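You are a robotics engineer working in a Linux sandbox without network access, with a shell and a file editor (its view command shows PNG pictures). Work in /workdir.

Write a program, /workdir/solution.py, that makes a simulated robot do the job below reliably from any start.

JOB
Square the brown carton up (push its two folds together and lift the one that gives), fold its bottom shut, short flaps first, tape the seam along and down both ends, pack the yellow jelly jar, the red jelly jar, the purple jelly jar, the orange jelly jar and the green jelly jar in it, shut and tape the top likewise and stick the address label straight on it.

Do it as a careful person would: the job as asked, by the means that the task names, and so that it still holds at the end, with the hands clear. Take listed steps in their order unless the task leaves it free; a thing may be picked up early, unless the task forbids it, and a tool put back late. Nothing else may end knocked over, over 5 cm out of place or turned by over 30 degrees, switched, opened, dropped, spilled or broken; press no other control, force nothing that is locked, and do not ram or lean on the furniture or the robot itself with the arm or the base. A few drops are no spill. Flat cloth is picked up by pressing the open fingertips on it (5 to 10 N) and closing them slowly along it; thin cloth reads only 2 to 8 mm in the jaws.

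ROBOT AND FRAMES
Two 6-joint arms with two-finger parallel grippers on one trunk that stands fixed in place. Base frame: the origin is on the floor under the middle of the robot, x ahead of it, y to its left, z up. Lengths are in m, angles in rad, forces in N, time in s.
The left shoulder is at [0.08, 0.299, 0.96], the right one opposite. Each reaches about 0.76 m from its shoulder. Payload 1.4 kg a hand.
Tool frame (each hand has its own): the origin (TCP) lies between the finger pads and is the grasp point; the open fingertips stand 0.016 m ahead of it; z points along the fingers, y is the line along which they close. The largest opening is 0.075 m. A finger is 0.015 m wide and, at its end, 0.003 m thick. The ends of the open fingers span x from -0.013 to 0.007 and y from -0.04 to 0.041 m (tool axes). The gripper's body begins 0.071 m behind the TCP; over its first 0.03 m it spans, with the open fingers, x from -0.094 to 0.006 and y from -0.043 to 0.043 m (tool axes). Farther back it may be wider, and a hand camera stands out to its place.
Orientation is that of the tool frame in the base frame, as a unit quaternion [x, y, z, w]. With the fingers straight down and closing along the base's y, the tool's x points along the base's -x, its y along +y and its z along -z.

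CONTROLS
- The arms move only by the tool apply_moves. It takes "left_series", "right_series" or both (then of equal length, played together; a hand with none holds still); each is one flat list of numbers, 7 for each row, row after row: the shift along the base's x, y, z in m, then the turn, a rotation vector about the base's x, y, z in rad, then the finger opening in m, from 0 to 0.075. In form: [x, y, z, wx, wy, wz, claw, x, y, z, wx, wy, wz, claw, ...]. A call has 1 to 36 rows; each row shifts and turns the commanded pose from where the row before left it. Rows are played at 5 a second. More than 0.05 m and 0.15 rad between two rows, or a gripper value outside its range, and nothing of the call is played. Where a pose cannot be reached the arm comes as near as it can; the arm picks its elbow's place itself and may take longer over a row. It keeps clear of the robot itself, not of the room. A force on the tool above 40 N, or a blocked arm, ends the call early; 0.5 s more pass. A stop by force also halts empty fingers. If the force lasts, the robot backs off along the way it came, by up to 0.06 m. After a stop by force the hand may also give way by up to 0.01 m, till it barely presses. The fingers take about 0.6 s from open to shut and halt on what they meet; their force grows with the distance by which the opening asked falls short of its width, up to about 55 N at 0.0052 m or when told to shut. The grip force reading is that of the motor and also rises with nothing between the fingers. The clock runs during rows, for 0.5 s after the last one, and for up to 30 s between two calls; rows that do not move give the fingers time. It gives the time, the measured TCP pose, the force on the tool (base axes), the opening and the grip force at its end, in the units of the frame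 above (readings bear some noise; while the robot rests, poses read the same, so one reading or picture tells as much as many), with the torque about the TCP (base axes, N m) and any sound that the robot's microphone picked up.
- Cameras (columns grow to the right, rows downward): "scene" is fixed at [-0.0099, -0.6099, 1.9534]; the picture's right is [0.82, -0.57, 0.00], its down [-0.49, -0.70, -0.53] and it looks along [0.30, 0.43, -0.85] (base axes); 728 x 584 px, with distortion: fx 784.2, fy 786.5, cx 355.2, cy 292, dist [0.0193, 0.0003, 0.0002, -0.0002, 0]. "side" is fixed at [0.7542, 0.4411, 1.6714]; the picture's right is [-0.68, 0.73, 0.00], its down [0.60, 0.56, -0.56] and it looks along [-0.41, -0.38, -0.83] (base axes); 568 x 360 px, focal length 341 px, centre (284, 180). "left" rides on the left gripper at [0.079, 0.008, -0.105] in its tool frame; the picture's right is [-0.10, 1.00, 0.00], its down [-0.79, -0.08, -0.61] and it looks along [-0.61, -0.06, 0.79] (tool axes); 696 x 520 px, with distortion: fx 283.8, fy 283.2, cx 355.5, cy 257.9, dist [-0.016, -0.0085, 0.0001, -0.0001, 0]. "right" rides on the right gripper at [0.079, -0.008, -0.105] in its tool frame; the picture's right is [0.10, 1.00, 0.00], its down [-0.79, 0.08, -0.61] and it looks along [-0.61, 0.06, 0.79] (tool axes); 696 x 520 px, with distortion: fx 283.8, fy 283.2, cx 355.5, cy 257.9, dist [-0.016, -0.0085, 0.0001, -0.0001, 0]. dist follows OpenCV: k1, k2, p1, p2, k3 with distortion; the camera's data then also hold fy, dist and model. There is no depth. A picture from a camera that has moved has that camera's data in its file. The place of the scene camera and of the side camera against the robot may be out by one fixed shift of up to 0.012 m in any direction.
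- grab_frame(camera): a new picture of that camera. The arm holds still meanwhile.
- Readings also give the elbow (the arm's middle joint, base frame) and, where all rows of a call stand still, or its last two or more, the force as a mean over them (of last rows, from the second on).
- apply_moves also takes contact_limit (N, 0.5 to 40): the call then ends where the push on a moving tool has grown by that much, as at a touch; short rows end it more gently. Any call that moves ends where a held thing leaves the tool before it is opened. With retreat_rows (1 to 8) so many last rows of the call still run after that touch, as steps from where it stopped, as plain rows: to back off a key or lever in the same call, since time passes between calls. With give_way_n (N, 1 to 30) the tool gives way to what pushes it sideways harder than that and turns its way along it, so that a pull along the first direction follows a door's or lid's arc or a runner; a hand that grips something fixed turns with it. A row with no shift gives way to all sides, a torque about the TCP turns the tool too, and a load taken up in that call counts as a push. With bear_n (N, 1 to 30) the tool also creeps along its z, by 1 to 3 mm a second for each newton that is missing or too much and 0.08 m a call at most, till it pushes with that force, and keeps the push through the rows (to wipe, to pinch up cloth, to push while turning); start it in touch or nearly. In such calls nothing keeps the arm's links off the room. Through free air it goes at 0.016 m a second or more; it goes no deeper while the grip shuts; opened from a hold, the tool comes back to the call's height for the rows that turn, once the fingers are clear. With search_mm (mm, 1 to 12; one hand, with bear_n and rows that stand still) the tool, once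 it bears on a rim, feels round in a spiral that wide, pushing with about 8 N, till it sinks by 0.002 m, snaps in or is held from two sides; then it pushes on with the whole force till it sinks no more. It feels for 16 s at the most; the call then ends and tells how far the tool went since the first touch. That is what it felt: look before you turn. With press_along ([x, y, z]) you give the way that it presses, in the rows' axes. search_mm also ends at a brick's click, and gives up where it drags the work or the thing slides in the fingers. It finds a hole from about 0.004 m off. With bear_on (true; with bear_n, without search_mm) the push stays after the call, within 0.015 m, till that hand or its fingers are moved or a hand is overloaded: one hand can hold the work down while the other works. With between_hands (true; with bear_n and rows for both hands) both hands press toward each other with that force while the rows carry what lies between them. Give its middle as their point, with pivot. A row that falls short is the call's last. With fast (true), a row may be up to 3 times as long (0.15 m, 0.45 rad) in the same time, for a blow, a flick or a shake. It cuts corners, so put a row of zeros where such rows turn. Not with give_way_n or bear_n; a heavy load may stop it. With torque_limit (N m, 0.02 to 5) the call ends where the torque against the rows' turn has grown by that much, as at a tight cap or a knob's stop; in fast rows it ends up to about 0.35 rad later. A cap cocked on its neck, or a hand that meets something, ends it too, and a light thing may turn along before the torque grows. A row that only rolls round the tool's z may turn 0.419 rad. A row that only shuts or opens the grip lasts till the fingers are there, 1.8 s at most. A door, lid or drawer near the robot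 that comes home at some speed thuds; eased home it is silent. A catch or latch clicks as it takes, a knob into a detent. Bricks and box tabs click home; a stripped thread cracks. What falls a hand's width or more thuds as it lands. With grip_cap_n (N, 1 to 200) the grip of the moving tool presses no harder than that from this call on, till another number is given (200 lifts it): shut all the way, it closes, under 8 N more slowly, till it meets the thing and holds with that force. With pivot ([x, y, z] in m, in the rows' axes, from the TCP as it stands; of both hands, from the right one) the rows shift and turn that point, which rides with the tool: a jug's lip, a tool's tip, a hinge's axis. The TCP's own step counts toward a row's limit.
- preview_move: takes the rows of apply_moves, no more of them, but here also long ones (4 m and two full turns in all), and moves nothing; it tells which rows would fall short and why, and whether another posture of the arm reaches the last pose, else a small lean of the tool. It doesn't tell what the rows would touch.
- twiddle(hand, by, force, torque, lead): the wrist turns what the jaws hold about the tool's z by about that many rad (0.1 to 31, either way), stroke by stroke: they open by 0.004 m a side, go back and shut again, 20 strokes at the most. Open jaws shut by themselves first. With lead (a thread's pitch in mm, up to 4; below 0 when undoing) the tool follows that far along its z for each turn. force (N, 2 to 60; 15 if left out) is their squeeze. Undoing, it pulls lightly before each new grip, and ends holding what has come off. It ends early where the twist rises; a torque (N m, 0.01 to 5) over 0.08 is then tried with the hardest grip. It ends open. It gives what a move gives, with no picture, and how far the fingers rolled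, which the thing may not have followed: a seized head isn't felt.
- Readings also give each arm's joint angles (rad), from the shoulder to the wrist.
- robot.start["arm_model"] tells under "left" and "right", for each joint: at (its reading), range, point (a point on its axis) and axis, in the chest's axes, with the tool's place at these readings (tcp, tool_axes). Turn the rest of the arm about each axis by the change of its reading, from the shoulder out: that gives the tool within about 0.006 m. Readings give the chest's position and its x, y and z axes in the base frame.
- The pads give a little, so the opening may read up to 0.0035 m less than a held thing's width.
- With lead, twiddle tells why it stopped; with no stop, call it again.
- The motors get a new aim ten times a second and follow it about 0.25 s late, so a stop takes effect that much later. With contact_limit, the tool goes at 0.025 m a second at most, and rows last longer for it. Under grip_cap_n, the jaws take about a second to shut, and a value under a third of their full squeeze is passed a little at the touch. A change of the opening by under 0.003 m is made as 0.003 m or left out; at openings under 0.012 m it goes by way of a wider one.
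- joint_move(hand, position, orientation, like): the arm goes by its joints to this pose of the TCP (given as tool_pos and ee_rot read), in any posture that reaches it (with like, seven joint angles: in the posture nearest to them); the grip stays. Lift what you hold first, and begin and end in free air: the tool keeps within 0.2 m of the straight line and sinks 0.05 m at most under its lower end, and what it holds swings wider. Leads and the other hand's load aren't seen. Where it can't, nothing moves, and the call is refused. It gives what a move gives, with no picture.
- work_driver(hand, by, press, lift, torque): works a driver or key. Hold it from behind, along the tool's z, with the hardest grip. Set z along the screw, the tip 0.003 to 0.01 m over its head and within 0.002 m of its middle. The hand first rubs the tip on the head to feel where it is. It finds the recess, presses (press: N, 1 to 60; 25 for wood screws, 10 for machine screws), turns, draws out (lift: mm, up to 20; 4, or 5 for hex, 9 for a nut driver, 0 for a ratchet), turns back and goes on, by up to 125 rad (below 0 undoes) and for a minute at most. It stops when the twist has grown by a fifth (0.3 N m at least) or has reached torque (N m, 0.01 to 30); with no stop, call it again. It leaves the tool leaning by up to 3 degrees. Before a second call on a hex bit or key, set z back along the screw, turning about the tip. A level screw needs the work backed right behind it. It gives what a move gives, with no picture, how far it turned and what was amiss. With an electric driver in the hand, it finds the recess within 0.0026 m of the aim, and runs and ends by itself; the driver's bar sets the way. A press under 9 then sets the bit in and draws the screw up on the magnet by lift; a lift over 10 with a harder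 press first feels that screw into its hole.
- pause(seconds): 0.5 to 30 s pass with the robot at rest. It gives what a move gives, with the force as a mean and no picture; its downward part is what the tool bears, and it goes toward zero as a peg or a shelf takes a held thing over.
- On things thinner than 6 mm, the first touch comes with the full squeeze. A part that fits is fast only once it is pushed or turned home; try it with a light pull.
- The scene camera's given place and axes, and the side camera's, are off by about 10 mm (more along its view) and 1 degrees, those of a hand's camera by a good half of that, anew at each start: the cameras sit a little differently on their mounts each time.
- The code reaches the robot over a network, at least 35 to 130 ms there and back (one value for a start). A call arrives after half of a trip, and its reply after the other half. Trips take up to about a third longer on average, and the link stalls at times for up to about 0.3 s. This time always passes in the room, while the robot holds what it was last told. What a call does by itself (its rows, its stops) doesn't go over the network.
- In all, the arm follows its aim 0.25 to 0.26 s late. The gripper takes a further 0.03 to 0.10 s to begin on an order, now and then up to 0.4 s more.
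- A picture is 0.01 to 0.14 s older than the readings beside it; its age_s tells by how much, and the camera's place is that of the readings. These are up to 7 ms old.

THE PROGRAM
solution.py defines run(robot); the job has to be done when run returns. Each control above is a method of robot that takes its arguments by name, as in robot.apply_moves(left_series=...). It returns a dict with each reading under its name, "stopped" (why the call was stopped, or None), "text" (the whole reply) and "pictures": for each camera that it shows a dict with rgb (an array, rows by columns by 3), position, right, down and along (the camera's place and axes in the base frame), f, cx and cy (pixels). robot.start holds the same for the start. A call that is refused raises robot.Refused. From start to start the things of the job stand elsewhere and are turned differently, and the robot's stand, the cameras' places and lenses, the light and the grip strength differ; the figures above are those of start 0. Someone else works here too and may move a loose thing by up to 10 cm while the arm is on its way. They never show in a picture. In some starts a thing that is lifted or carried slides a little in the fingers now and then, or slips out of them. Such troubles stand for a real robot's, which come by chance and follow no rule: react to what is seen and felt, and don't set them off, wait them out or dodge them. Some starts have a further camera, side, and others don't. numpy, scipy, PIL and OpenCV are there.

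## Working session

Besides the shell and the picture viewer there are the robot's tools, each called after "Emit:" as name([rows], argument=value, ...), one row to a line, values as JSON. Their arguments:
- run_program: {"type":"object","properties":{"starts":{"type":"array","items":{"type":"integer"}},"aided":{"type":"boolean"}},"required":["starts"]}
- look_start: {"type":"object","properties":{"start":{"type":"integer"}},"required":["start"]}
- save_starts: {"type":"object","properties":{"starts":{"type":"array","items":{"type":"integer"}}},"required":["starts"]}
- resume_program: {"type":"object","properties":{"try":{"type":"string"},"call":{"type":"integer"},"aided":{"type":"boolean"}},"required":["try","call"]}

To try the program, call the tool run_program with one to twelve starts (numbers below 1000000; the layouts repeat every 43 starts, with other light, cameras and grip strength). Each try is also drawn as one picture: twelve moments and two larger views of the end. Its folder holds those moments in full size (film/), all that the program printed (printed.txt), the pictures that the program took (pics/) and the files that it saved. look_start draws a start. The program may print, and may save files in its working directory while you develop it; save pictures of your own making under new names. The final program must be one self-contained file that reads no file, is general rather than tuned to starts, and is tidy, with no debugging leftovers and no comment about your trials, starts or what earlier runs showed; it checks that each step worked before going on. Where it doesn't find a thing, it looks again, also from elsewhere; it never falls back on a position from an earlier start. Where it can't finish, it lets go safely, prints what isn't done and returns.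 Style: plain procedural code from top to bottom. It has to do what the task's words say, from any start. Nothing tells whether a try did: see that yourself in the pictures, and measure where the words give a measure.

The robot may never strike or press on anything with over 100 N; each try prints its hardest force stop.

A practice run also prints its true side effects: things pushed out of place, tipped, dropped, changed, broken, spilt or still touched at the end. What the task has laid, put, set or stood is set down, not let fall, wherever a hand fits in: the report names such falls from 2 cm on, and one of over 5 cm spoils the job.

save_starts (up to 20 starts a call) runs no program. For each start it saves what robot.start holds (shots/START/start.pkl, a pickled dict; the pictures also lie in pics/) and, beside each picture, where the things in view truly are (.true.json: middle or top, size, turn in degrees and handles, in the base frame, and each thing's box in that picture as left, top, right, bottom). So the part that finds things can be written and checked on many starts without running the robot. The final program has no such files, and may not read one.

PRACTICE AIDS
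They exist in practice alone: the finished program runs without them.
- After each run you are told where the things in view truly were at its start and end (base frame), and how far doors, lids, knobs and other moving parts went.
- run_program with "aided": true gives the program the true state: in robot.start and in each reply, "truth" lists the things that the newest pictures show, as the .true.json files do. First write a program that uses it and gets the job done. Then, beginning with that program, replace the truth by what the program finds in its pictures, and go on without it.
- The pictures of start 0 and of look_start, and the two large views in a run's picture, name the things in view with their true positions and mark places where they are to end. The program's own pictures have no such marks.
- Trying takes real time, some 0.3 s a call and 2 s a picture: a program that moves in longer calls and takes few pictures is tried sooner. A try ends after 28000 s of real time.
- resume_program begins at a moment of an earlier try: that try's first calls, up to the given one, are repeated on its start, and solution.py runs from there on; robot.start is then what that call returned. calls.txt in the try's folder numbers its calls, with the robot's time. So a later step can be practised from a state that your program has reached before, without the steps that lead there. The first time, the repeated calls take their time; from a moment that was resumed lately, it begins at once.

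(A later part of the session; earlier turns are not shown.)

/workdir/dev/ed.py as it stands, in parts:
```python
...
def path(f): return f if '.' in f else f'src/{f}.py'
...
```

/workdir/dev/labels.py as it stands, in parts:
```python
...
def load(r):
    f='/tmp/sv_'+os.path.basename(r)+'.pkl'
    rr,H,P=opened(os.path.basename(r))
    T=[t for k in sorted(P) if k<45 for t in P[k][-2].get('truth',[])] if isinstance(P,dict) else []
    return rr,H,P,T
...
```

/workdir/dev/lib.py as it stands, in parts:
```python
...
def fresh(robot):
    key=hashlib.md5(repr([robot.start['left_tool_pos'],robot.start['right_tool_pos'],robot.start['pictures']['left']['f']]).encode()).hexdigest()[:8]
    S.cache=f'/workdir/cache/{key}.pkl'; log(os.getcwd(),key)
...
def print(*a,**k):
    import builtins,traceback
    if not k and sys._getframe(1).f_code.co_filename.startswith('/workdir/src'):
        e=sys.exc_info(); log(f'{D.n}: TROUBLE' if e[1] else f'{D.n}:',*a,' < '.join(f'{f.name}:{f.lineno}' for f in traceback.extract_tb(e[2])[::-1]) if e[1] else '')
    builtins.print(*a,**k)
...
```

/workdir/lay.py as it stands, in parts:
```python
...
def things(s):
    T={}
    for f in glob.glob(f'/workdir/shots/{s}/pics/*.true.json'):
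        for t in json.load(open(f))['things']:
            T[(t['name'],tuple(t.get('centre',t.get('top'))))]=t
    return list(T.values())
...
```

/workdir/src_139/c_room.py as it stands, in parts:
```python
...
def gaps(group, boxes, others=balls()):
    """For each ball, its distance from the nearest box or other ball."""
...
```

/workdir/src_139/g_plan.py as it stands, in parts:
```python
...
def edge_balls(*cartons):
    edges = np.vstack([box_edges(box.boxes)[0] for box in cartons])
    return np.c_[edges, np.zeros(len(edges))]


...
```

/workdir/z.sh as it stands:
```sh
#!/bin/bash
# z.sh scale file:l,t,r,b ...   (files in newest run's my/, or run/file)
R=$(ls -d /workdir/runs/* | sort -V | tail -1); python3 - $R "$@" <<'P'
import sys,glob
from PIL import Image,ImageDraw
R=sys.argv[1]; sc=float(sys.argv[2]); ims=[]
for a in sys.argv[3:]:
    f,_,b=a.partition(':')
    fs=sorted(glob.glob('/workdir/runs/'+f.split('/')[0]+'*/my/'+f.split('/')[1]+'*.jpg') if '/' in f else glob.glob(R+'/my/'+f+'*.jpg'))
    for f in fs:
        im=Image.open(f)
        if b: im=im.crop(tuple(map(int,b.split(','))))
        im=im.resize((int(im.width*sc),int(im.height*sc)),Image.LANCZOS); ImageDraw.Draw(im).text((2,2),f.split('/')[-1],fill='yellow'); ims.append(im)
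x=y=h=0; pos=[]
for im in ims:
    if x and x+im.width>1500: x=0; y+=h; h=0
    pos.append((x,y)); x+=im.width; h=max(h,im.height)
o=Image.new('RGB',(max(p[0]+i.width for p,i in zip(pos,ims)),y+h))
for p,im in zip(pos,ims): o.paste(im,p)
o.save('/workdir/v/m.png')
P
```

View /workdir/v/m.png

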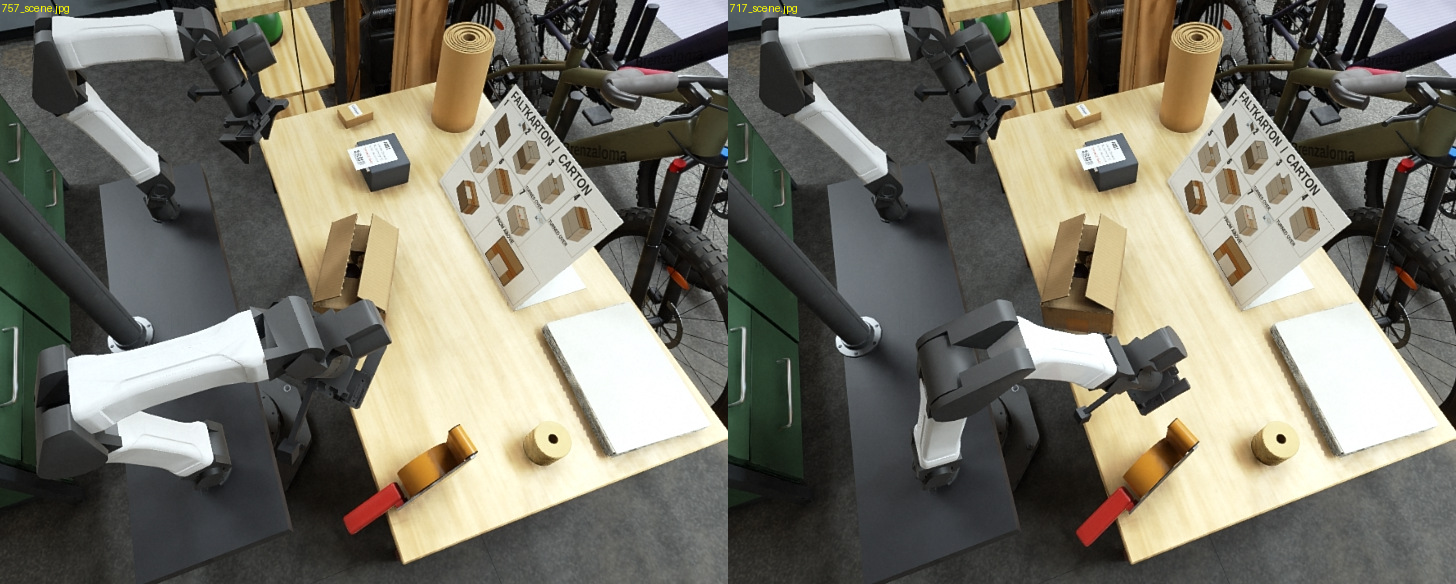

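```bash
cd /workdir && sed -n 5,104p runs/139_start367/log.txt | grep -v " leg " | cut -c1-170; echo ...; sed -n 222,275p runs/139_start367/log.txt | cut -c1-170
```

```text
40: STEP 1 squaring the carton up 68 185
40: slide [ 0. -0.1 -33.5] 0.33
40: way 0.013 0.003
46: see 0.70 (0.379,0.075) t1 y-68 s2 [0 0 0 0] | err[2 1 4] y0.4 s-0 t0 rw2
58: see 0.66 (0.391,0.019) t1 y-84 s2 [0 0 0 0] | err[1 1 1] y0.3 s0 t0 rw2
58: tape gun 0.99 0.77
58: address label 1.09 0.8
58: slide [ 0.1 0. -30. ] 0.6
58: way 0.02 0.012
64: see 0.69 (0.389,0.021) t1 y-85 s2 [0 0 0 0] | err[-1 1 3] y-0.8 s0 t0 rw2
73: see 0.66 (0.386,0.022) t2 y-86 s2 [0 0 0 0] | err[1 2 0] y0.6 s-0 t0 rw2
73: tape gun 1.01 0.77
73: address label 1.08 0.8
73: slide [ 0.1 0. -30. ] 0.61
73: way 0.018 0.018
79: see 0.68 (0.384,0.024) t1 y-87 s2 [0 0 0 0] | err[-1 1 2] y-0.2 s-0 t0 rw2
88: see 0.64 (0.382,0.025) t1 y-87 s2 [0 0 0 0] | err[1 1 1] y0.2 s-0 t0 rw2
88: tape gun 1.0 0.77
88: address label 1.09 0.8
88: TROUBLE square carton: no free way for the left arm route:98 < travel:107 < open_carton:136 < open_up:167 < square_carton:75 < persist:63
100: see 0.74 (0.382,0.025) t2 y-87 s2 [0 0 0 0] | err[1 2 1] y0.0 s0 t0 rw2
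100: slide [ 0.1 0. -20. ] 0.6
100: way 0.015 0.007
106: see 0.70 (0.380,0.026) t1 y-88 s2 [0 0 0 0] | err[0 1 2] y-0.5 s-0 t0 rw2
115: see 0.66 (0.377,0.030) t1 y-89 s2 [0 0 0 0] | err[1 1 0] y0.5 s-0 t0 rw2
115: tape gun 1.0 0.77
115: address label 1.08 0.8
115: slide [ 0.1 0. -20. ] 0.56
115: way 0.021 0.011
121: see 0.69 (0.376,0.031) t1 y-90 s2 [0 0 0 0] | err[0 1 1] y-0.1 s-0 t0 rw2
129: see 0.66 (0.377,0.029) t1 y-89 s2 [0 0 0 0] | err[2 1 0] y0.4 s-0 t0 rw2
129: tape gun 0.99 0.77
129: address label 1.08 0.8
129: slide [ 0.1 0. -20. ] 0.56
129: way 0.021 0.011
135: see 0.69 (0.375,0.032) t1 y-90 s2 [0 0 0 0] | err[0 1 2] y-0.5 s-0 t0 rw2
144: see 0.65 (0.375,0.031) t1 y-89 s2 [0 0 0 0] | err[1 1 1] y0.0 s-0 t0 rw2
144: tape gun 0.99 0.77
144: address label 1.08 0.8
150: see 0.68 (0.376,0.029) t1 y-89 s2 [0 0 0 0] | err[3 1 0] y0.0 s-0 t0
157: lip 13.432679196173748 [-72.9 91.5 5. ]
162: see 0.67 (0.377,0.027) t1 y-89 s2 [0 0 0 0] | err[3 2 0] y0.4 s0 t0
171: fold [-60.8 -92.4 104.5] [-3.6 -0.1 -0.6]
172: fold [-61.7 60.6 148.8] [-2.5 -2.8 -0.9]
#175 [266] open_carton L[0.257 0.081 0.8 ] e[6 1 -12] r0 F[0 -1 -1] o0 g36 left hand out of reach, :row 8 (row 8: the arm would meet the robot's body; short by 0.01 m and
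181: see 0.74 (0.378,0.029) t-0 y-89 s2 [ 0 0 -2 0] | err[2 1 -1] y0.2 s0 t0 rw2
181: see 0.74 (0.378,0.029) t-0 y-89 s2 [ 0 0 0 -1] | err[2 1 -1] y0.4 s-0 t0 rw2
181: slide [ 0.1 0. -20. ] 0.67
181: way 0.02 0.012
187: see 0.70 (0.375,0.031) t-1 y-90 s2 [ 0 0 -2 0] | err[-1 1 2] y-0.3 s0 t0 rw2
195: see 0.65 (0.377,0.031) t0 y-90 s2 [0 0 0 0] | err[1 1 -1] y-0.1 s-0 t0 rw2
195: tape gun 0.99 0.77
195: address label 1.07 0.79
195: slide [ 0.1 0. -20. ] 0.62
195: way 0.016 0.012
201: see 0.69 (0.375,0.032) t0 y-90 s2 [0 0 0 0] | err[0 2 2] y-0.5 s-0 t0 rw2
210: see 0.67 (0.375,0.032) t1 y-90 s2 [0 0 0 0] | err[2 2 0] y0.7 s-0 t0 rw2
210: tape gun 1.0 0.77
210: address label 1.08 0.8
210: slide [ 0. -0. -10.] 0.71
210: way 0.02 0.006
216: see 0.69 (0.373,0.033) t1 y-90 s2 [0 0 0 0] | err[0 2 1] y-0.1 s0 t0 rw2
231: see 0.69 (0.406,0.013) t-0 y-100 s2 [0 0 0 0] | err[0 1 1] y-0.2 s-0 t0 rw2
237: see 0.64 (0.406,0.010) t1 y-99 s2 [0 0 0 0] | err[2 2 0] y0.2 s-0 t0
243: lip 11.909898266459606 [-69.8 87.4 4. ]
248: see 0.64 (0.411,0.011) t-2 y-99 s2 [0 0 0 0] | err[0 0 0] y0.0 s-0 t0
255: fold [ -63.5 -112.3 97.8] [ 1.6 -4.2 -0.5] bb2
256: fold [-62.7 55.8 148.5] [-2.9 -1.4 0. ]
264: see 0.74 (0.414,0.019) t-2 y-100 s32 [-1 -1 -2 -1] | err[1 1 1] y-0.6 s1 t0
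264: see 0.30 (0.401,0.016) t-2 y-101 s2 [0 0 1 1] | err[ 7 -37 13] y-1.9 s-29 t0
269: see 0.73 (0.416,0.023) t-2 y-100 s31 [ 1 1 -1 0] | err[-2 0 0] y-0.9 s0 t0 rw31
269: place 0.45681148716507664 0.04654161769056708 -115
272: swing 0.03697280357619284
283: see 0.63 (0.455,0.041) t0 y-116 s37 [1 1 0 3] | err[0 1 1] y-0.1 s-0 t89 rw37
283: STEP 2 shutting and taping the bottom 422 706
290: TROUBLE shut and tape: a flap did not fold fold:64 < bend_left_flap:149 < fold_short_flaps:88 < fold_shut:101 < shut_and_tape:116 < persist:63
302: see 0.69 (0.418,0.033) t0 y-114 s58 [13 1 -3 -3] | err[-1 1 3] y0.5 s1 t90 bb-3 fb-5 lb13 rw58
302: draw
...
756: STEP 9 shutting and taping the top 1156 1674
765: see 0.56 (0.422,0.017) t-0 y-118 s90 [ 0 0 0 -5] | err[2 2 4] y1.5 s-1 t90 fb90 ft-6 lb90 rw89
770: fold 0 [-56. 29.1 -16.2] fb90 ft-6 lb90 lt104
776: see 0.52 (0.421,0.018) t0 y-119 s90 [53 1 1 -2] | err[2 2 4] y0.9 s-1 t90 fb90 ft-6 lt52 rw89
782: far [ 0.484 -0.546 0.128] 2.6
789: see 0.56 (0.423,0.018) t-0 y-119 s91 [55 1 -6 -4] | err[-1 2 4] y-0.3 s-0 t90 bb90 bt-7 ft-4 lb90 lt52
795: fold 1 [ 58.1 -40.4 -17.1] bb90 bt-7 ft-4 lt52 rb90 rt107 rw89
801: fold 1 [75.6 1.6 -5.6] bt-7 fb90 ft-4 lt52 rb90 rt100 rw89
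807: kept [71.3 4.6 1.2] [ 0.8 -0.1 1.8] err[4 2 4] y-0.3 s-4 t90 bt-7 fb90 ft-4 lt52 rb90 rt88 rw89
815: see 0.56 (0.422,0.016) t-0 y-118 s90 [54 91 -3 -4] | err[1 2 4] y-0.0 s-1 t90 bb90 fb90 ft-4 lt52 rt88 rw89
820: fold 0 [ -9.4 -33. 4.8] bb90 ft-4 lt91 rt84 rw89
829: see 0.55 (0.421,0.020) t-0 y-119 s90 [94 91 -2 -5] | err[-1 0 4] y-0.4 s-1 t90 bb90 ft-4 lt92 rt84 rw89
829: slid [ 0.7 -31.1 1.1] 10.003055185274475 [75.5 7.5 3.5] err[-1 0 4] y-0.4 s-1 t90 bb90 ft-4 lt92 rt84 rw89
831: eased 1.565413619385832 bb90 ft-4 lt93 rt86 rw89
836: see 0.53 (0.421,0.016) t-0 y-119 s90 [96 94 -2 -3] | err[2 2 4] y-0.5 s-1 t90 bb90 ft-4 lt93 rt85 rw89
836: straddle [ -4.4 -33.9 -4. ] err[2 2 4] y-0.5 s-1 t90 bb90 ft-4 lt93 rt85 rw89
842: far [-2.9 2.1 0. ] 3.8
843: far [-9.9 2.6 0. ] 12.2
843: TROUBLE shut and tape: the far flap is jammed turn_far_flap:258 < bend_long_flaps:271 < fold_shut:105 < shut_and_tape:116 < persist:63
854: see 0.65 (0.416,0.021) t-0 y-122 s93 [91 57 -1 2] | err[1 2 4] y0.4 s-0 t90 lt88 rt55 rw87
863: see 0.52 (0.416,0.020) t-0 y-122 s93 [91 57 -1 -5] | err[2 2 4] y0.7 s-0 t90 fb90 ft-5 lb90 lt55 rt55 rw87
868: fold 0 [-56. 30.4 -6.2] fb90 ft-5 lb90 lt92 rt55
874: see 0.58 (0.416,0.020) t-0 y-122 s93 [56 60 0 -5] | err[3 1 4] y0.8 s0 t90 fb90 ft-5 lt55 rt55 rw87
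880: far [ 0.239 -0.67 0.189] 2.6
887: see 0.56 (0.417,0.022) t-0 y-122 s93 [58 60 -7 -2] | err[1 1 4] y0.4 s-0 t90 bb90 bt-8 ft-2 lb90 lt55 rt55
893: fold 1 [ 43.7 -37.4 -0.2] bb90 bt-8 ft-2 lt55 rb90 rt88 rw87
899: fold 1 [72.5 4. 1.5] bb90 bt-8 ft-2 lt55 rb90 rt86 rw87
904: kept [70.9 4.7 1.7] [1.3 0.4 2.6] err[7 1 4] y0.4 s-5 t90 bt-8 fb90 ft-2 lt55 rb90 rt87 rw87
912: see 0.54 (0.417,0.022) t-0 y-122 s92 [58 86 -2 -3] | err[0 1 4] y0.3 s-1 t90 bb90 fb90 ft-2 lt55 rt87 rw87
917: fold 0 [ -7.6 -31.5 3.5] bb90 ft-2 lt92 rt87 rw87
928: see 0.58 (0.417,0.021) t-0 y-122 s92 [93 86 -2 -3] | err[1 1 4] y0.8 s-1 t90 bb90 ft-2 lt92 rt88 rw87
928: slid [ -4.5 -30.3 2.6] 10.249209253873108 [76.8 4.4 0.7] err[1 1 4] y0.8 s-1 t90 bb90 ft-2 lt92 rt88 rw87
930: eased 1.486430979725986 bb90 ft-2 lt92 rt86 rw87
935: see 0.45 (0.416,0.020) t-0 y-122 s92 [93 94 -2 -3] | err[3 1 4] y0.8 s-1 t90 bb90 ft-2 lt92 rt55 rw87
935: straddle [ -6.3 -31.7 -3.2] err[3 1 4] y0.8 s-1 t90 bb90 ft-2 lt92 rt55 rw87
940: far [-2.3 1.3 0. ] 2.9
941: far [-8.1 5.2 0. ] 9.1
941: TROUBLE shut and tape: the far flap is jammed turn_far_flap:258 < bend_long_flaps:271 < fold_shut:105 < shut_and_tape:116 < persist:63
952: see 0.67 (0.412,0.024) t-0 y-124 s92 [98 45 -1 1] | err[-1 0 4] y-0.1 s-1 t90 lt94 rt55 rw87
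952: draw
966: see 0.61 (0.422,0.019) t-0 y-117 s91 [95 46 -1 -7] | err[-1 -1 4] y1.2 s-1 t90 fb90 ft-4 lt88 rt55 rw87
971: see 0.48 (0.424,0.013) t0 y-117 s91 [95 46 -1 -7] | err[4 3 4] y1.3 s-1 t90 fb90 ft-4 lb90 lt55 rt55 rw87
976: fold 0 [-56.9 30.4 -5.7] fb90 ft-4 lb90 lt91 rt55
982: see 0.53 (0.423,0.015) t-0 y-117 s92 [56 47 0 -4] | err[3 2 4] y1.1 s-1 t90 fb90 ft-4 lt55 rt55 rw87
987: far [-0.23 -0.043 0.06 ] 2.6
994: see 0.56 (0.425,0.017) t-0 y-118 s93 [58 42 -7 -2] | err[-1 1 4] y-0.6 s0 t90 bb90 bt-8 lb90 lt55 rt55
1000: fold 1 [ 44.2 -35.1 0.6] bb90 bt-8 lt55 rb90 rt88 rw87
1006: fold 1 [73.5 5.3 1.2] bt-8 fb90 lt55 rb90 rt86 rw87
1012: kept [71.1 3.6 1.4] [0.6 0.5 2.9] err[7 2 4] y0.4 s-5 t90 bb90 bt-8 lt55 rb90 rt87 rw87
1020: see 0.54 (0.425,0.015) t-0 y-118 s91 [56 89 -3 -1] | err[2 3 4] y0.9 s-1 t90 bb90 fb90 lt55 rt87 rw87
1025: fold 0 [ -9.2 -30.4 4.9] bb90 lt91 rt87 rw87
1035: see 0.59 (0.424,0.018) t-0 y-117 s91 [93 90 -2 -3] | err[0 1 4] y1.1 s-1 t90 bb90 lt91 rt87 rw87
1035: slid [ 1.6 -29.1 2.4] 12.860599562879989 [77. 2.6 1.2] err[0 1 4] y1.1 s-1 t90 bb90 lt91 rt87 rw87
1037: eased 2.4742281392775753 bb90 lt90 rt89 rw87
```

```bash
cd /workdir && sed -n 5,40p runs/139_start367/log.txt | grep " leg " | cut -c1-170; grep -c "slide" runs/13[5789]_*/log.txt | awk -F: '$2>2' | tr '\n' ' '; ./z.sh 0.68 139_start367/046_scene 139_start367/058_scene 139_start367/088_scene 139_start367/231_scene 139_start367/086_left 139_start367/087_right
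```

```text
48: leg [-3. -2.] [-1. -1.] [(4.0), (4.0)]
49: leg [-5. -3.] [ 0. -1.] [(3.0), (5.0)]
50: leg [-6. -1.] [ 2. -1.] [(3.0), (5.0)]
51: leg [11. -2.] [-4. -1.] [(7.0), (3.0)]
52: leg [23. -2.] [-4. -0.] [(10.0), (3.0)]
66: leg [11. -2.] [-1. -1.] [(9.0), (4.0)]
67: leg [31. -2.] [-1. 0.] [(15.0), (2.0)]
81: leg [10. -4.] [-3. 0.] [(3.0), (3.0)]
82: leg [23. -4.] [-2. 2.] [(10.0), (4.0)]
108: leg [13. -1.] [-1. 2.] [(6.0), (4.0)]
109: leg [25. -2.] [-1. 3.] [(10.0), (6.0)]
runs/135_start193/log.txt:3 runs/135_start194/log.txt:5 runs/137_start242/log.txt:4 runs/139_start367/log.txt:9 
```

View /workdir/v/m.png

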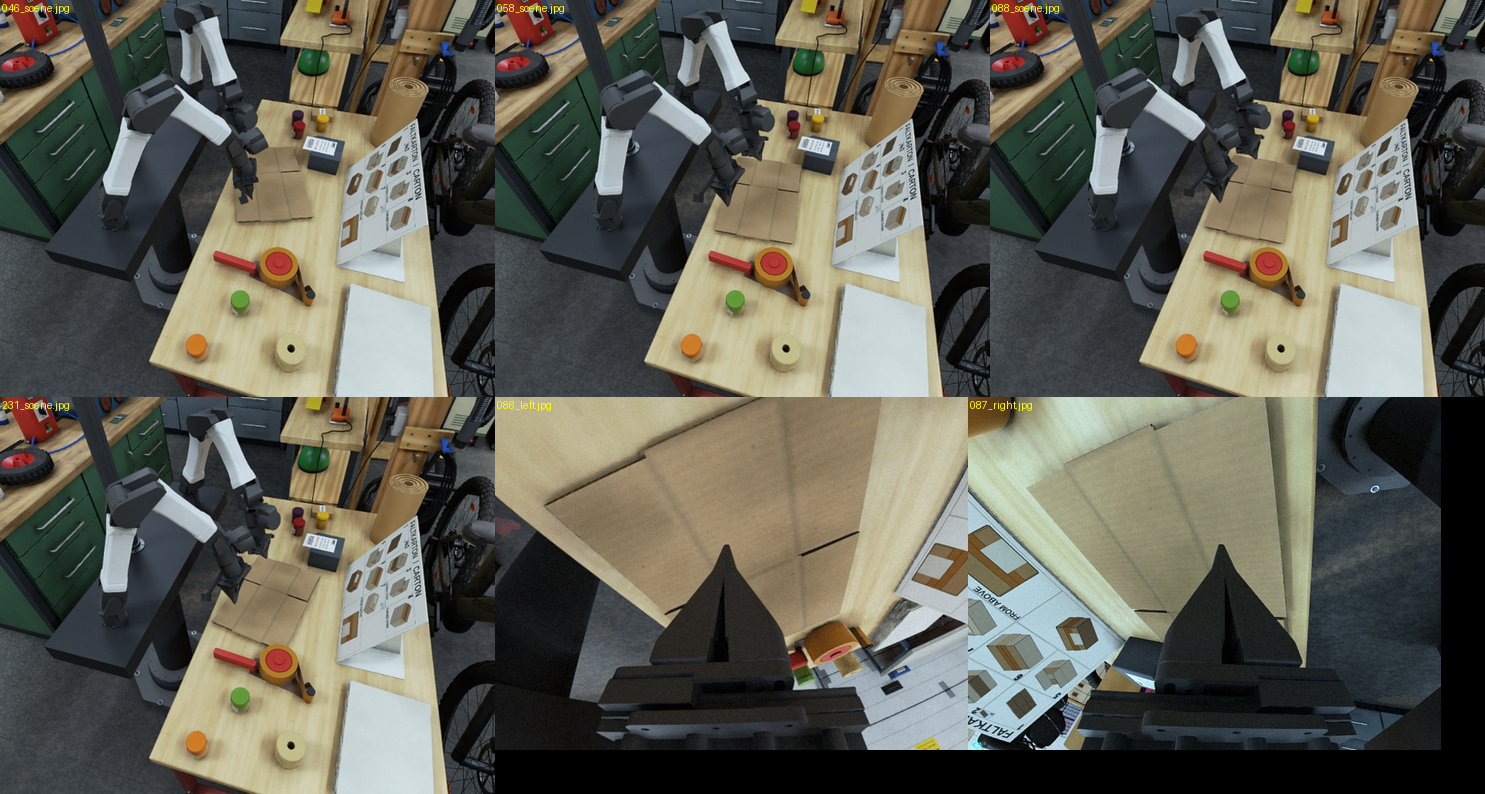

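```bash
cd /workdir && cat src/b_motion.py | sed -n 1,315p
```

```text
# ---------------------------------------------------------------- moving the arms
# Poses are given as they truly are; the arm's errors are taken out on the way to the robot.

S = SimpleNamespace()


class Trouble(Exception):
    """A step did not work."""


def begin(robot):
    S.robot, S.reply, S.box, S.things = robot, robot.start, None, {}
    S.errors = {LEFT: np.zeros(12), RIGHT: np.zeros(12), SCENE: np.zeros(6)}
    S.joints = {h: joint_readings(h, S.reply) for h in HANDS}
    S.slack = {h: np.zeros(6) for h in HANDS}
    S.trim = {h: np.zeros(6) for h in HANDS}
    S.load = {h: NO_LOAD for h in HANDS}
    S.held = {h: balls() for h in HANDS}
    S.grip = {h: None for h in HANDS}
    S.adrift, S.swaying, S.heard, S.taken_from = set(), False, "", {}
    S.packed, S.untaped, S.tape_holds = {h: [] for h in HANDS}, set(HANDS), False
    S.bent, S.straddle, S.label_on, S.attempt = np.zeros(4), STRADDLE, False, 0
    S.gun_place, S.gun_is_out = None, False
    S.aim = {h: (None, None, WIDE, NO_PUSH) for h in HANDS}
    S.command = {h: read_pose(h) for h in HANDS}
    S.aim = {h: (*where(h), min(opening(h), WIDE), NO_PUSH) for h in HANDS}


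def call(name, **arguments):
    if name == "grab_frame" and S.swaying:
        call("pause", seconds=0.5)
    try:
        reply = getattr(S.robot, name)(**arguments)
    except S.robot.Refused as refusal:
        raise Trouble(f"the robot refused a call ({refusal})")
    S.swaying = name in ("apply_moves", "joint_move")
    S.heard += str(reply.get("heard", ""))
    S.reply = {**S.reply, **reply} if name == "grab_frame" else reply
    for h in HANDS:
        q = joint_readings(h, S.reply)
        S.slack[h] = np.clip(S.slack[h] - (q - S.joints[h]), -BACKLASH, BACKLASH)
        S.joints[h] = q
    return reply


def read_pose(hand):
    return np.array(S.reply[hand + "_tool_pos"]), Rotation.from_quat(S.reply[hand + "_ee_rot"]).as_matrix()


def where(hand):
    q = S.joints[hand]
    return forward(hand, q + sag(q) + S.slack[hand] + S.errors[hand][:6] - FLEX * torques(hand, q, S.aim[hand][3]))


def opening(hand):
    return S.reply[hand + "_opening"]


def holds(hand, least, most):
    return least < opening(hand) < most and S.reply[hand + "_gripper_force"] > 10


def holds_flap(hand):
    return holds(hand, 0.001, 0.007)


def busy(hand):
    return S.grip[hand] or S.aim[hand][3].any() or holds_flap(hand)


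def force(hand):
    return np.array(S.reply.get(hand + "_mean force", S.reply[hand + "_ft_force"]))


def motor_angles(hand, p, R):
    q, stretch = inverse(hand, p, R)
    return q - sag(q) - S.errors[hand][:6], stretch


def limits(hand, margin=0.0):
    """The motors' least and greatest angles; a joint that lies beyond its reading meets its stop early."""
    offset = 1.4 * S.errors[hand][:6]
    return JOINT_LOW + margin - np.minimum(offset, 0), JOINT_HIGH - margin - np.maximum(offset, 0)


def reserve(hand, p, R):
    """Least distance of any joint from its limit at this pose; below zero it is out of reach."""
    (q, stretch), (low, high) = motor_angles(hand, p, R), limits(hand)
    return min((q - low).min(), (high - q).min(), 8 * stretch)


def reachable(hand, waypoint):
    """The waypoint, turned about the fingertips or the held thing as far as the joints' limits need it."""
    p, R, *rest = waypoint
    if reserve(hand, p, R) > 0.03:
        return waypoint
    spot = S.grip[hand].p if S.grip[hand] else TIP
    low, high = limits(hand, 0.04)
    low[2] = STRETCHED

    def reached(q):
        return forward(hand, q + sag(q) + S.errors[hand][:6])

    def shortfall(q):
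        place, axes = reached(q)
        return np.r_[place - p + (axes - R) @ spot, 0.01 * rotvec(axes @ R.T)]

    best = least_squares(shortfall, np.clip(motor_angles(hand, p, R)[0], low, high), bounds=(low, high))
    if np.linalg.norm(best.fun) > 0.012:
        raise Trouble(f"a place is out of the {hand} arm's reach")
    return *reached(best.x), *rest


def jacobian(hand, q):
    """Motion of the fingertips and turn of the hand per joint."""
    p, R = forward(hand, q)
    moved = [forward(hand, q + 1e-5 * d) for d in np.eye(6)]
    return np.column_stack([np.r_[p1 - p + (R1 - R) @ TIP, rotvec(R1 @ R.T)] for p1, R1 in moved]) / 1e-5


def torques(hand, q, push):
    """What the joints exert to push with the fingertips and to bear the hand's load."""
    weight, middle = S.load[hand]
    lever = forward(hand, q)[1] @ (middle - TIP)
    return jacobian(hand, q).T @ (push + weight * np.r_[EZ, np.cross(lever, EZ)])


def command_for(hand, p, R, push):
    """The pose to command so that the soft arm rests at p, R while it exerts push."""
    q = motor_angles(hand, p, R)[0]
    if push.any() or S.load[hand][0]:
        give = torques(hand, q, push) * (1 / STIFFNESS + FLEX)
        q = q + give / max(1, np.linalg.norm(jacobian(hand, q)[:3] @ give) / MOST_GIVE)
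    return forward(hand, np.clip(q + S.trim[hand], JOINT_LOW, JOINT_HIGH))


def pose(hand, p=None, R=None, claw=None, push=None):
    """A waypoint; what is left out stays as the hand is aimed now."""
    if push is not None and len(push) == 3:
        push = np.r_[push, 0, 0, 0]
    return tuple(old if new is None else new for old, new in zip(S.aim[hand], (p, R, claw, push)))


def blend(a, b, share):
    return a[0] + share * (b[0] - a[0]), turn(share * rotvec(b[1] @ a[1].T)) @ a[1]


def between(a, b, share):
    return *blend(a, b, share), b[2], a[3] + share * (b[3] - a[3])


def rows_along(paths, speed):
    """Rows for hands that pass their waypoints together, at speed m/s."""
    rows, last = {h: [] for h in paths}, {h: S.aim[h] for h in paths}
    for k in range(max(map(len, paths.values()))):
        goal = {h: reachable(h, path[min(k, len(path) - 1)]) for h, path in paths.items()}
        count = max(max(np.linalg.norm(goal[h][0] - last[h][0]) / (speed / 5), np.linalg.norm(goal[h][3] - last[h][3]) / 3,
                        np.linalg.norm(rotvec(goal[h][1] @ last[h][1].T)) / min(0.13, 0.05 + speed / 2)) for h in paths)
        count = max(1, int(np.ceil(count - 1e-6)))
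        for h in paths:
            rows[h] += [between(last[h], goal[h], (i + 1) / count) for i in range(count)]
        last = goal
    return rows


def aim_here(hand):
    """Aims the hand where it is, and gives the command that keeps it there."""
    S.trim[hand], S.aim[hand] = np.zeros(6), (*where(hand), S.aim[hand][2], NO_PUSH)
    return command_for(hand, *S.aim[hand][:2], NO_PUSH)


def command_anew(hand, p, R):
    """In free air: makes this the robot's commanded pose, whatever that was; tells if it could."""
    with suppress(Trouble):
        call("joint_move", hand=hand, position=p.tolist(), orientation=Rotation.from_matrix(R).as_quat().tolist())
        S.command[hand] = p, R
        return True
    return False


def only_sagged(stopped, last_row):
    """After a move the robot may take the sag under a carried thing for a blocked arm, and let it sink; then it is lifted again."""
    for hand in HANDS:
        if S.grip[hand] and f"row {last_row} ({hand} hand): the arm was blocked;" in stopped and off_aim(hand) < 0.08:
            note("sagged", hand, off_aim(hand))
            S.adrift.add(OTHER[hand])
            S.command[OTHER[hand]] = read_pose(OTHER[hand])
            return command_anew(hand, *S.command[hand])
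    return False


def play(rows):
    for first in range(0, len(next(iter(rows.values()))), 36):
        series, commands = {}, {}
        for h in rows:
            commands[h], numbers = [S.command[h]], []
            for p, R, claw, push in rows[h][first:first + 36]:
                (p0, R0), (p1, R1) = commands[h][-1], command_for(h, p, R, push)
                share = 1 / max(1, np.linalg.norm(p1 - p0) / 0.049, np.linalg.norm(rotvec(R1 @ R0.T)) / 0.148)
                shift, spin = share * (p1 - p0), share * rotvec(R1 @ R0.T)
                commands[h].append((p0 + shift, turn(spin) @ R0))
                numbers += [*shift, *spin, np.clip(claw, 0, WIDE)]
            series[h + "_series"] = [float(v) for v in numbers]
        stopped = call("apply_moves", **series)["stopped"]
        for h in rows:
            S.command[h], S.aim[h] = commands[h][-1], rows[h][:first + 36][-1]
            if any(key.startswith(h + " hand out of reach") for key in S.reply):
                S.adrift.add(h)
                stopped = stopped or (off_aim(h) > 0.025 and "out of reach")
        if stopped and not only_sagged(stopped, len(numbers) // 7):
            for h in HANDS:
                S.adrift.add(h)
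                S.command[h] = aim_here(h)
            raise Trouble(f"a move was stopped ({stopped})")


def move_both(paths, speed=0.2):
    play(rows_along(paths, speed))


def together(*steps, speed):
    move_both({h: [step[h] for step in steps] for h in HANDS}, speed)


def move(hand, *path, speed=0.2):
    move_both({hand: path}, speed)


def push_with(hand, push):
    move(hand, pose(hand, push=push))


def shift(hand, by, claw=None, speed=0.2):
    move(hand, pose(hand, S.aim[hand][0] + by, claw=claw), speed=speed)


def miss(hand, in_depth=False):
    """By how much the fingertips and the hand's turn fall short of their aim; along its push only if in_depth."""
    (p, R), (goal, axes, _, push) = where(hand), S.aim[hand]
    short = goal - p + (axes - R) @ TIP
    if push[:3].any() and not in_depth:
        short -= unit(push[:3]) * (short @ unit(push[:3]))
    return np.r_[short, rotvec(axes @ R.T)]


def off_aim(hand, in_depth=False):
    return np.linalg.norm(miss(hand, in_depth) * (1, 1, 1, 0.1, 0.1, 0.1))


def settle(*hands, within=0.0015, most=6, in_depth=False):
    """Nudges the motors, with up to most newtons, until friction and load no longer keep the hands off their aims."""
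    for _ in range(5):
        off = [h for h in hands if off_aim(h, in_depth) > within]
        if not off:
            return
        for h in off:
            J = jacobian(h, S.joints[h])
            trim = S.trim[h] + 0.8 * np.linalg.solve(J.T @ J + 1e-5 * np.eye(6), J.T @ miss(h, in_depth))
            S.trim[h] = trim / max(1, np.max(abs(trim * STIFFNESS) / (most * LEVERS)))
        move_both({h: [S.aim[h]] * 2 for h in off})


def ease(*hands):
    """The hands stay, but push no more."""
    for hand in hands:
        S.trim[hand] = np.zeros(6)
    move_both({h: [pose(h, push=NO_PUSH)] * 2 for h in hands})


def look(camera, picture=None):
    """A picture with what is needed to place it."""
    view = dict(picture or call("grab_frame", camera=camera)["pictures"][camera], hand=camera)
    view["smooth"] = cv2.GaussianBlur(view["rgb"].astype(np.float32), (0, 0), 0.7)
    view["arms"] = np.vstack([pose_balls(h, (*where(h), opening(h))) for h in HANDS if h != camera])
    if camera in HANDS:
        q = S.joints[camera]
        p, R = forward(camera, q)
        view.update(joints=q, slack=S.slack[camera] - FLEX * torques(camera, q, S.aim[camera][3]), claw=opening(camera),
                    mount=(R.T @ (view["position"] - p), R.T @ camera_axes(view)))
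    return place_view(view)


def place_view(view):
    errors = S.errors[view["hand"]]
    if view["hand"] in HANDS:
        view["place"], view["axes"] = hand_camera_pose(view, errors)
    else:
        view["place"], view["axes"] = view["position"] + errors[:3], turn(errors[3:]) @ camera_axes(view)
    view["free"] = free_pixels(view)
    return view


# x, y, z of the left hand, its tilt outward, its lean and its roll; the right hand mirrors them.
SURVEY = [(0.29, 0.42, 1.00, -8, 0, -35), (0.29, 0.44, 0.95, 25, -15, 10), (0.43, 0.34, 1.04, 30, -15, -50),
          (0.35, 0.24, 0.95, 35, -35, -90), (0.39, 0.15, 0.97, 10, -30, -70), (0.47, 0.20, 1.02, 27, -5, 80),
          (0.37, 0.27, 0.93, 25, -10, 70), (0.24, 0.23, 0.95, 50, 25, 80), (0.30, 0.22, 1.02, 5, 10, 0)]


def survey_pose(hand, x, y, z, tilt, lean, roll):
    s = SIDE[hand]
    R = rot_z(np.arctan2(s * (y - 0.3), x - 0.06)) @ rot_y(-rad(tilt)) @ rot_x(rad(s * lean)) @ pointing() @ rot_z(rad(s * roll))
    return vec(x, s * y, z), R, WIDE, NO_PUSH


def calibrate():
    """Looks over the table from many sides and learns the arms' errors from the pictures."""
    views = [look(h, S.robot.start["pictures"][h]) for h in HANDS]
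    for entry in SURVEY:
        move_both({h: [survey_pose(h, *entry)] * 2 for h in HANDS})
        views += [look(h) for h in HANDS]
    S.errors.update(solve_errors(views))
    S.aim = {h: (*where(h), WIDE, NO_PUSH) for h in HANDS}
    return [place_view(v) for v in views]
```

```bash
cd /workdir && python3 - <<'P'
import sys; sys.path.insert(0,'dev')
from lib import *
import types
f=open('runs/139_start367/hist.pkl','rb'); H={}
try:
    while 1: k,v=pickle.load(f); H[k]=v
except EOFError: pass
f=open('runs/139_start367/replies.pkl','rb'); Rp={}
try:
    while 1: x=pickle.load(f); Rp[x[0]]=x
except EOFError: pass
for n in (47,48,49,50,51,52,65,66,67,80,81,82):
    st=pickle.loads(H[n]); r=Rp[n][2]
    print(n,'aim',st['aim']['left'][0],st['aim']['right'][0],'read',np.array(r['left_tool_pos']),'F',r['left_ft_force'],[ (k,str(r[k])[:80]) for k in r if 'reach' in k or 'lean' in k])
st=pickle.loads(H[58]); print(st['things'][LABEL].boxes, st['box'].middle, st['box'].yaw)
vars(S).update(st); e=edge_balls(S.box); g=gaps(e,S.things[LABEL].boxes); print(g.min(), e[g.argmin()])
P
```

```text
47 aim [0.311 0.185 0.763] [ 0.403 -0.041  0.763] read [0.318 0.172 0.767] F [0.2, -0.8, 5.3] []
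48 aim [0.317 0.16  0.763] [ 0.398 -0.07   0.763] read [0.326 0.149 0.768] F [-0.5, 2.1, 4.2] []
49 aim [0.329 0.145 0.763] [ 0.391 -0.091  0.763] read [0.339 0.133 0.768] F [-1.5, 1.9, 3.0] []
50 aim [0.347 0.139 0.763] [ 0.381 -0.103  0.763] read [0.36  0.126 0.77 ] F [-0.6, 1.8, 3.2] []
51 aim [0.372 0.14  0.763] [ 0.368 -0.104  0.763] read [0.366 0.128 0.768] F [-4.7, 0.4, 7.0] []
52 aim [0.403 0.146 0.763] [ 0.354 -0.093  0.763] read [0.384 0.132 0.768] F [-7.3, 1.1, 10.1] []
65 aim [0.354 0.143 0.764] [ 0.379 -0.1    0.764] read [0.359 0.129 0.768] F [1.0, -0.9, 6.2] []
66 aim [0.387 0.152 0.764] [ 0.353 -0.09   0.764] read [0.383 0.14  0.768] F [-8.3, 1.5, 8.9] []
67 aim [0.417 0.155 0.764] [ 0.341 -0.077  0.764] read [0.389 0.142 0.767] F [-10.7, -0.7, 15.4] []
80 aim [0.352 0.147 0.765] [ 0.37  -0.096  0.765] read [0.357 0.134 0.768] F [1.9, -1.9, 1.9] []
81 aim [0.379 0.152 0.765] [ 0.35  -0.091  0.765] read [0.374 0.141 0.769] F [-1.4, -1.0, 2.8] []
82 aim [0.405 0.154 0.765] [ 0.341 -0.081  0.765] read [0.386 0.143 0.768] F [-8.9, 0.1, 10.1] []
[(array([0.609, 0.26 , 0.774]), array([[ 0.998,  0.064,  0.   ],
       [-0.064,  0.998,  0.   ],
       [ 0.   ,  0.   ,  1.   ]]), array([0.055, 0.059, 0.037])), (array([0.58 , 0.262, 0.812]), array([[ 0.998,  0.064,  0.   ],
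       [-0.064,  0.998,  0.   ],
       [ 0.   ,  0.   ,  1.   ]]), array([0.06 , 0.041, 0.003]))] [0.391 0.019 0.744] -84.14053390099335
0.0065008828931775765 [0.547 0.2   0.746 0.   ]
```

```bash
cd /workdir && cat src/e_see.py | sed -n 1,174p; python3 - <<'P'
import pickle,glob
for f in sorted(glob.glob('/workdir/runs/139_start350/my/*_track.pkl'))[-3:]:
    d=pickle.load(open(f,'rb')); print(f[-14:],[t for t in d[4] if 'gun' in t['name']])
d=pickle.load(open('/workdir/runs/139_start350/my/687_track.pkl','rb')); print([t for t in d[4] if 'gun' in t['name']])
P
cat dev/fallen.py | head -30; sed -n 120,160p dev/lib.py
```

```text
# ---------------------------------------------------------------- seeing

def project(view, points):
    """Pixels of points, and which of them the picture shows beside the arms."""
    local = (points - view["place"]) @ view["axes"]
    xy = local[..., :2] / np.maximum(local[..., 2:], 0.02)
    K, dist = lens(view)
    r2 = np.minimum((xy * xy).sum(-1, keepdims=True), 3)
    pixels = xy * (1 + dist[0] * r2 + dist[1] * r2 * r2) * (K[0, 0], K[1, 1]) + K[:2, 2]
    index = np.clip(pixels + 0.5, 0, np.array(view["free"].shape[::-1]) - 1).astype(int)
    return pixels, view["free"][index[..., 1], index[..., 0]] & (local[..., 2] > 0.03)


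def free_pixels(view):
    """Where neither the arms nor the picture's border are in the way."""
    free = np.zeros(view["rgb"].shape[:2], np.uint8)
    free[4:-4, 4:-4] = 1
    around = np.vstack([np.eye(3), -np.eye(3), CORNERS / np.sqrt(3)])
    outlines = [project(dict(view, free=free), ball[:3] + around * (ball[3] * 1.1 + 0.002))[0] for ball in view["arms"]
                if (ball[:3] - view["place"]) @ view["axes"][:, 2] > ball[3] + 0.02]
    if view["hand"] in HANDS:
        errors = S.errors[view["hand"]]
        tool = dict(view, place=view["mount"][0] + errors[6:9], axes=turn(errors[9:]) @ view["mount"][1], free=free)
        inner, outer = view["claw"] / 2 - 0.003, view["claw"] / 2 + 0.004
        finger = np.array([(0.009, inner, 0.017), (0.009, outer + 0.002, 0.017), (-0.012, inner, 0.017), (-0.09, inner, -0.04),
                           (-0.09, outer + 0.03, -0.04), (0.01, outer + 0.032, -0.038), (0.01, inner, -0.05), (0.01, outer + 0.03, -0.055)])
        palm = np.array([(x, y, z) for x in (-0.094, 0.01) for y in (-0.055, 0.055) for z in (-0.04, -0.085)])
        outlines += [project(tool, part)[0] for part in (finger, finger * (1, -1, 1), palm)]
    for outline in outlines:
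        cv2.fillConvexPoly(free, cv2.convexHull(outline.astype(np.int32)), 0)
    return free > 0


def sample(image, pixels):
    flat = pixels.reshape(-1, pixels.shape[-2], 2).astype(np.float32)
    return cv2.remap(image, flat, None, cv2.INTER_LINEAR).reshape(pixels.shape[:-1] + image.shape[2:])


def grid(low, high, z, step):
    x, y = np.meshgrid(np.arange(low[0], high[0], step), np.arange(low[1], high[1], step), indexing="ij")
    return np.stack([x, y, np.full_like(x, z)], -1)


def consensus(views, points):
    """For each point the median colour over the views that show it; zero where none does."""
    layers, count = np.zeros((len(views), *points.shape), np.float32), 0
    for view, layer in zip(views, layers):
        pixels, shown = project(view, points)
        layer[:] = np.where(shown[..., None], sample(view["smooth"], pixels), np.inf)
        count = count + shown[None, ..., None]
    layers.sort(axis=0)
    middle = np.take_along_axis(layers, np.maximum(count - 1, 0) // 2, 0) + np.take_along_axis(layers, count // 2, 0)
    return np.where(count > 0, middle / 2, 0)[0]


# An outline is a set of points on edges, the edges' directions, and boxes that can hide them.

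CORNERS = np.array([(a, b, c) for a in (-1, 1) for b in (-1, 1) for c in (-1, 1)], float)
ALONG_EDGE = np.array([-0.75, -0.45, -0.15, 0.15, 0.45, 0.75])
EDGE_POINTS = np.array([np.roll([t, a, b], k) for k in range(3) for a in (-1, 1) for b in (-1, 1) for t in ALONG_EDGE])
EDGE_WAYS = np.repeat(np.eye(3), 4 * len(ALONG_EDGE), axis=0)


def box_edges(boxes, sides=2):
    count = 4 * len(ALONG_EDGE) * sides
    return (np.vstack([m + (EDGE_POINTS[:count] * half) @ A.T for m, A, half in boxes]),
            np.vstack([EDGE_WAYS[:count] @ A.T for _, A, _ in boxes]))


def circle(middle, radius, count=24):
    a = np.linspace(0, 2 * np.pi, count, endpoint=False)
    return middle + radius * np.column_stack([np.cos(a), np.sin(a), 0 * a]), np.column_stack([-np.sin(a), np.cos(a), 0 * a])


def drum(middle, radius, half_height):
    """Boxes that fill an upright cylinder."""
    return [(middle, rot_z(a), vec(0.92 * radius, 0.38 * radius, half_height)) for a in np.arange(4) * np.pi / 4]


def outline_at(p, R, edges, boxes):
    return np.vstack([e[0] for e in edges]) @ R.T + p, np.vstack([e[1] for e in edges]) @ R.T, boxes_at(p, R, boxes)


def boxes_at(p, R, boxes):
    return [(p + R @ middle, R @ axes, half) for middle, axes, half in boxes]


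def hidden(points, eye, boxes):
    out = np.zeros(len(points), bool)
    for middle, axes, half in boxes:
        start, way = (points - middle) @ axes, (eye - points) @ axes + 1e-9
        a, b = (0.0003 - half - start) / way, (half - 0.0003 - start) / way
        out |= np.maximum(np.minimum(a, b).max(1), 0) < np.minimum(np.maximum(a, b).min(1), 1)
    return out


def across_edges(view, outline, reach):
    """The outline's visible points: which they are, their pixels, the normals there, and how much edge lies along these."""
    points, ways, boxes = outline
    pixels, shown = project(view, points)
    along = project(view, points + 0.001 * ways)[0] - pixels
    length = np.linalg.norm(along, axis=1, keepdims=True)
    keep = np.flatnonzero(shown & (length[:, 0] > 0.15) & ~hidden(points, view["place"], boxes))
    along = along[keep] / length[keep]
    normal = along[:, ::-1] * (1, -1)
    if not len(keep):
        return keep, pixels[keep], normal, np.zeros((0, 2 * reach + 1))
    line = pixels[keep, None] + np.arange(-reach - 1, reach + 2)[:, None] * normal[:, None]
    colours = np.array([sample(view["smooth"], line + t * along[:, None]) for t in (-4, -2, 0, 2, 4)])
    steps = colours[:, :, 2:] - colours[:, :, :-2]
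    strength = np.maximum(np.linalg.norm(steps.mean(0), axis=2) - np.linalg.norm(steps.std(0), axis=2), 0)
    index = np.clip(line[:, 1:-1], 0, np.array(view["free"].shape[::-1]) - 1).astype(int)
    return keep, pixels[keep], normal, strength * view["free"][index[..., 1], index[..., 0]]


def support(views, outline, tolerance=1.5):
    """Which points lie on an edge in the pictures (0 to 1), summed over the views, and in how many they are visible."""
    found, visible = np.zeros((2, len(outline[0])))
    reach = int(2 * tolerance) + 1
    for view in views:
        keep, _, _, strength = across_edges(view, outline, reach + 1)
        found[keep] += (edge_peaks(strength) * np.exp(-0.5 * (np.arange(-reach, reach + 1) / tolerance) ** 2)).max(1, initial=0)
        visible[keep] += 1
    return found, visible


def edge_peaks(strength):
    inner = strength[:, 1:-1]
    return inner ** 2 / (inner ** 2 + 36) * (inner >= np.maximum(strength[:, :-2], strength[:, 2:]))


def agreement(views, outline, tolerance=1.5):
    found, visible = support(views, outline, tolerance)
    return found.sum() / (visible.sum() + 5)


def fit_edges(views, shape, x, spread, scales=(4, 3, 3, 2, 1.5, 1.2)):
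    """Tunes the numbers x, each about as far as its spread, till shape(x) lies on the pictures' edges."""
    x0, spread = np.array(x, float), np.array(spread, float)
    z = np.zeros(len(x0))
    for scale in scales:
        outline = shape(x0 + z * spread)
        moved = np.array([shape(x0 + (z + 0.01 * d) * spread)[0] for d in np.eye(len(z))])
        reach = int(2.5 * scale) + 1
        offsets, slopes, peaks = np.arange(-reach, reach + 1), [], []
        for view in views:
            keep, pixels, normal, strength = across_edges(view, outline, reach + 1)
            slopes.append(np.einsum("kni,ni->nk", project(view, moved[:, keep])[0] - pixels, normal) / 0.01)
            peaks.append(edge_peaks(strength))
        slopes, peaks, change = np.vstack(slopes), np.vstack(peaks), np.zeros(len(z))
        for _ in range(4):
            weight = peaks * np.exp(-0.5 * ((offsets - (slopes @ change)[:, None]) / scale) ** 2)
            weight /= (weight.sum(1, keepdims=True) + 0.25) * (scale + 2) ** 2
            change = np.linalg.solve(slopes.T @ (slopes * weight.sum(1, keepdims=True)) + np.eye(len(z)), slopes.T @ (weight @ offsets) - z)
        z += change
    return x0 + z * spread, agreement(views, shape(x0 + z * spread))


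def best_matches(layers, points, pattern, yaws, count):
    """Slides and turns a pattern (for each top-down layer, rows of x, y and weight); gives x, y, yaw and score of its best places."""
    step = points[1, 0, 0] - points[0, 0, 0]
    size = int(max(np.hypot(*rows[:, :2].T).max() for rows in pattern) / step) + 2
    best, best_yaw = np.full((2, *points.shape[:2]), -1.0)
    for yaw in yaws:
        score = 0
        for layer, rows in zip(layers, pattern):
            kernel = np.zeros((2 * size + 1, 2 * size + 1), np.float32)
            np.add.at(kernel, tuple(np.round(rows[:, :2] @ rot_z(rad(yaw))[:2, :2].T / step).astype(int).T + size), rows[:, 2])
            score = score + cv2.filter2D(layer.astype(np.float32), -1, kernel, borderType=cv2.BORDER_CONSTANT)
        best_yaw[score > best], best = yaw, np.maximum(best, score)
    peaks = np.dstack([points[..., :2], best_yaw, best])[best == ndimage.maximum_filter(best, 7)]
    return peaks[np.argsort(-peaks[:, 3])[:count]]
/955_track.pkl []
/968_track.pkl []
/999_track.pkl [{'name': 'red tape gun', 'centre': [0.39, -0.422, 0.781], 'size': [0.307, 0.125, 0.058], 'yaw': 11.0, 'tilt': 90, 'foot_top_z': [0.643, 0.919], 'handles': [[0.305, -0.438, 0.743]]}]
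[]
"fallen.py RUN from to name : finder on saved pictures"
import sys; sys.path.insert(0,'/workdir/dev')
from post import *
def views_of(r,a,b):
    V=[]
    for f in sorted(glob.glob(r+'/my/*_*.pkl')):
        n=int(os.path.basename(f).split('_')[0])
        if a<=n<=b and 'track' not in f: v=pickle.load(open(f,'rb')); v['rgb']=np.array(Image.open(f[:-3]+'jpg')); V.append(v)
    return revive(V)
if __name__=='__main__':
    import lib; lib.note=lambda *a:print(*a,end=' | ')
    r,H,P=opened(sys.argv[1]); a,b=int(sys.argv[2]),int(sys.argv[3]); state(H,P,b); name=sys.argv[4]; V=views_of(r,a,b)
    for form in (name,FALLEN[name]):
        t=time.time(); f=find_thing(V,form); print(len(V),f and (f.p.round(3),round(yaw_of(f.R))),'%.1fs'%(time.time()-t))
    print([(t2m(t['centre']).round(3),t['yaw'],{k:v for k,v in t.items() if k not in('name','centre','yaw','box','size')}) for t in S.reply['truth'] if t['name']=='jelly jar' and t['tilt']>45])
    import builtins,traceback
    if not k and sys._getframe(1).f_code.co_filename.startswith('/workdir/src'):
        e=sys.exc_info(); log(f'{D.n}: TROUBLE' if e[1] else f'{D.n}:',*a,' < '.join(f'{f.name}:{f.lineno}' for f in traceback.extract_tb(e[2])[::-1]) if e[1] else '')
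    builtins.print(*a,**k)
def job(robot,first=0,last=99):
    if first==0: begin(robot); D.n=0; D.hist={}; D.quiet=True; fresh(robot)
    for k,(title,*step) in list(enumerate(STEPS))[first:last]: note('STEP',k,title,round(S.reply['time_s']),round(time.time()-T00)); persist(*step)
    note('ALL DONE')
T00=time.time()
def tip(p,R,off=(0,0,0.016)): return np.array(p)-R@np.array(off)
T=0.7345
def main(f):
    def run(robot):
        try: f(robot)
        except BaseException:
            import traceback; e=sys.exc_info(); log('FAIL',repr(e[1])[:300],' < '.join(f'{f.name}:{f.lineno}' for f in traceback.extract_tb(e[2])[::-1]))
        finally: snap(); log('end',D.n,round(S.reply['time_s']))
    return run
def why(hand,ws,boxes=(),others=balls()):
    "per waypoint: reserve(joint) and least gaps in mm (ball index)"
    o=[]
    for w in ws:
        q,st=motor_angles(hand,*w[:2]); m=np.minimum(q-JOINT_LOW,JOINT_HIGH-q); g=pose_balls(hand,w); s=f'r{reserve(hand,*w[:2]):.2f}j{m.argmin() if m.min()<8*st else "S"}'
        for n,a in (('T',([slab(S.table)],balls())),('R',(ROBOT_BOXES,balls())),('B',(boxes,balls())),('O',([],others))):
            d=gaps(g,*a)
            if d.min()<0.02: k=(d/np.minimum(0.4*g[:,3],0.01)).argmin(); s+=f' {n}{d[k]*1000:.0f}#{k}'
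        o.append(s)
    return ' | '.join(o)
```

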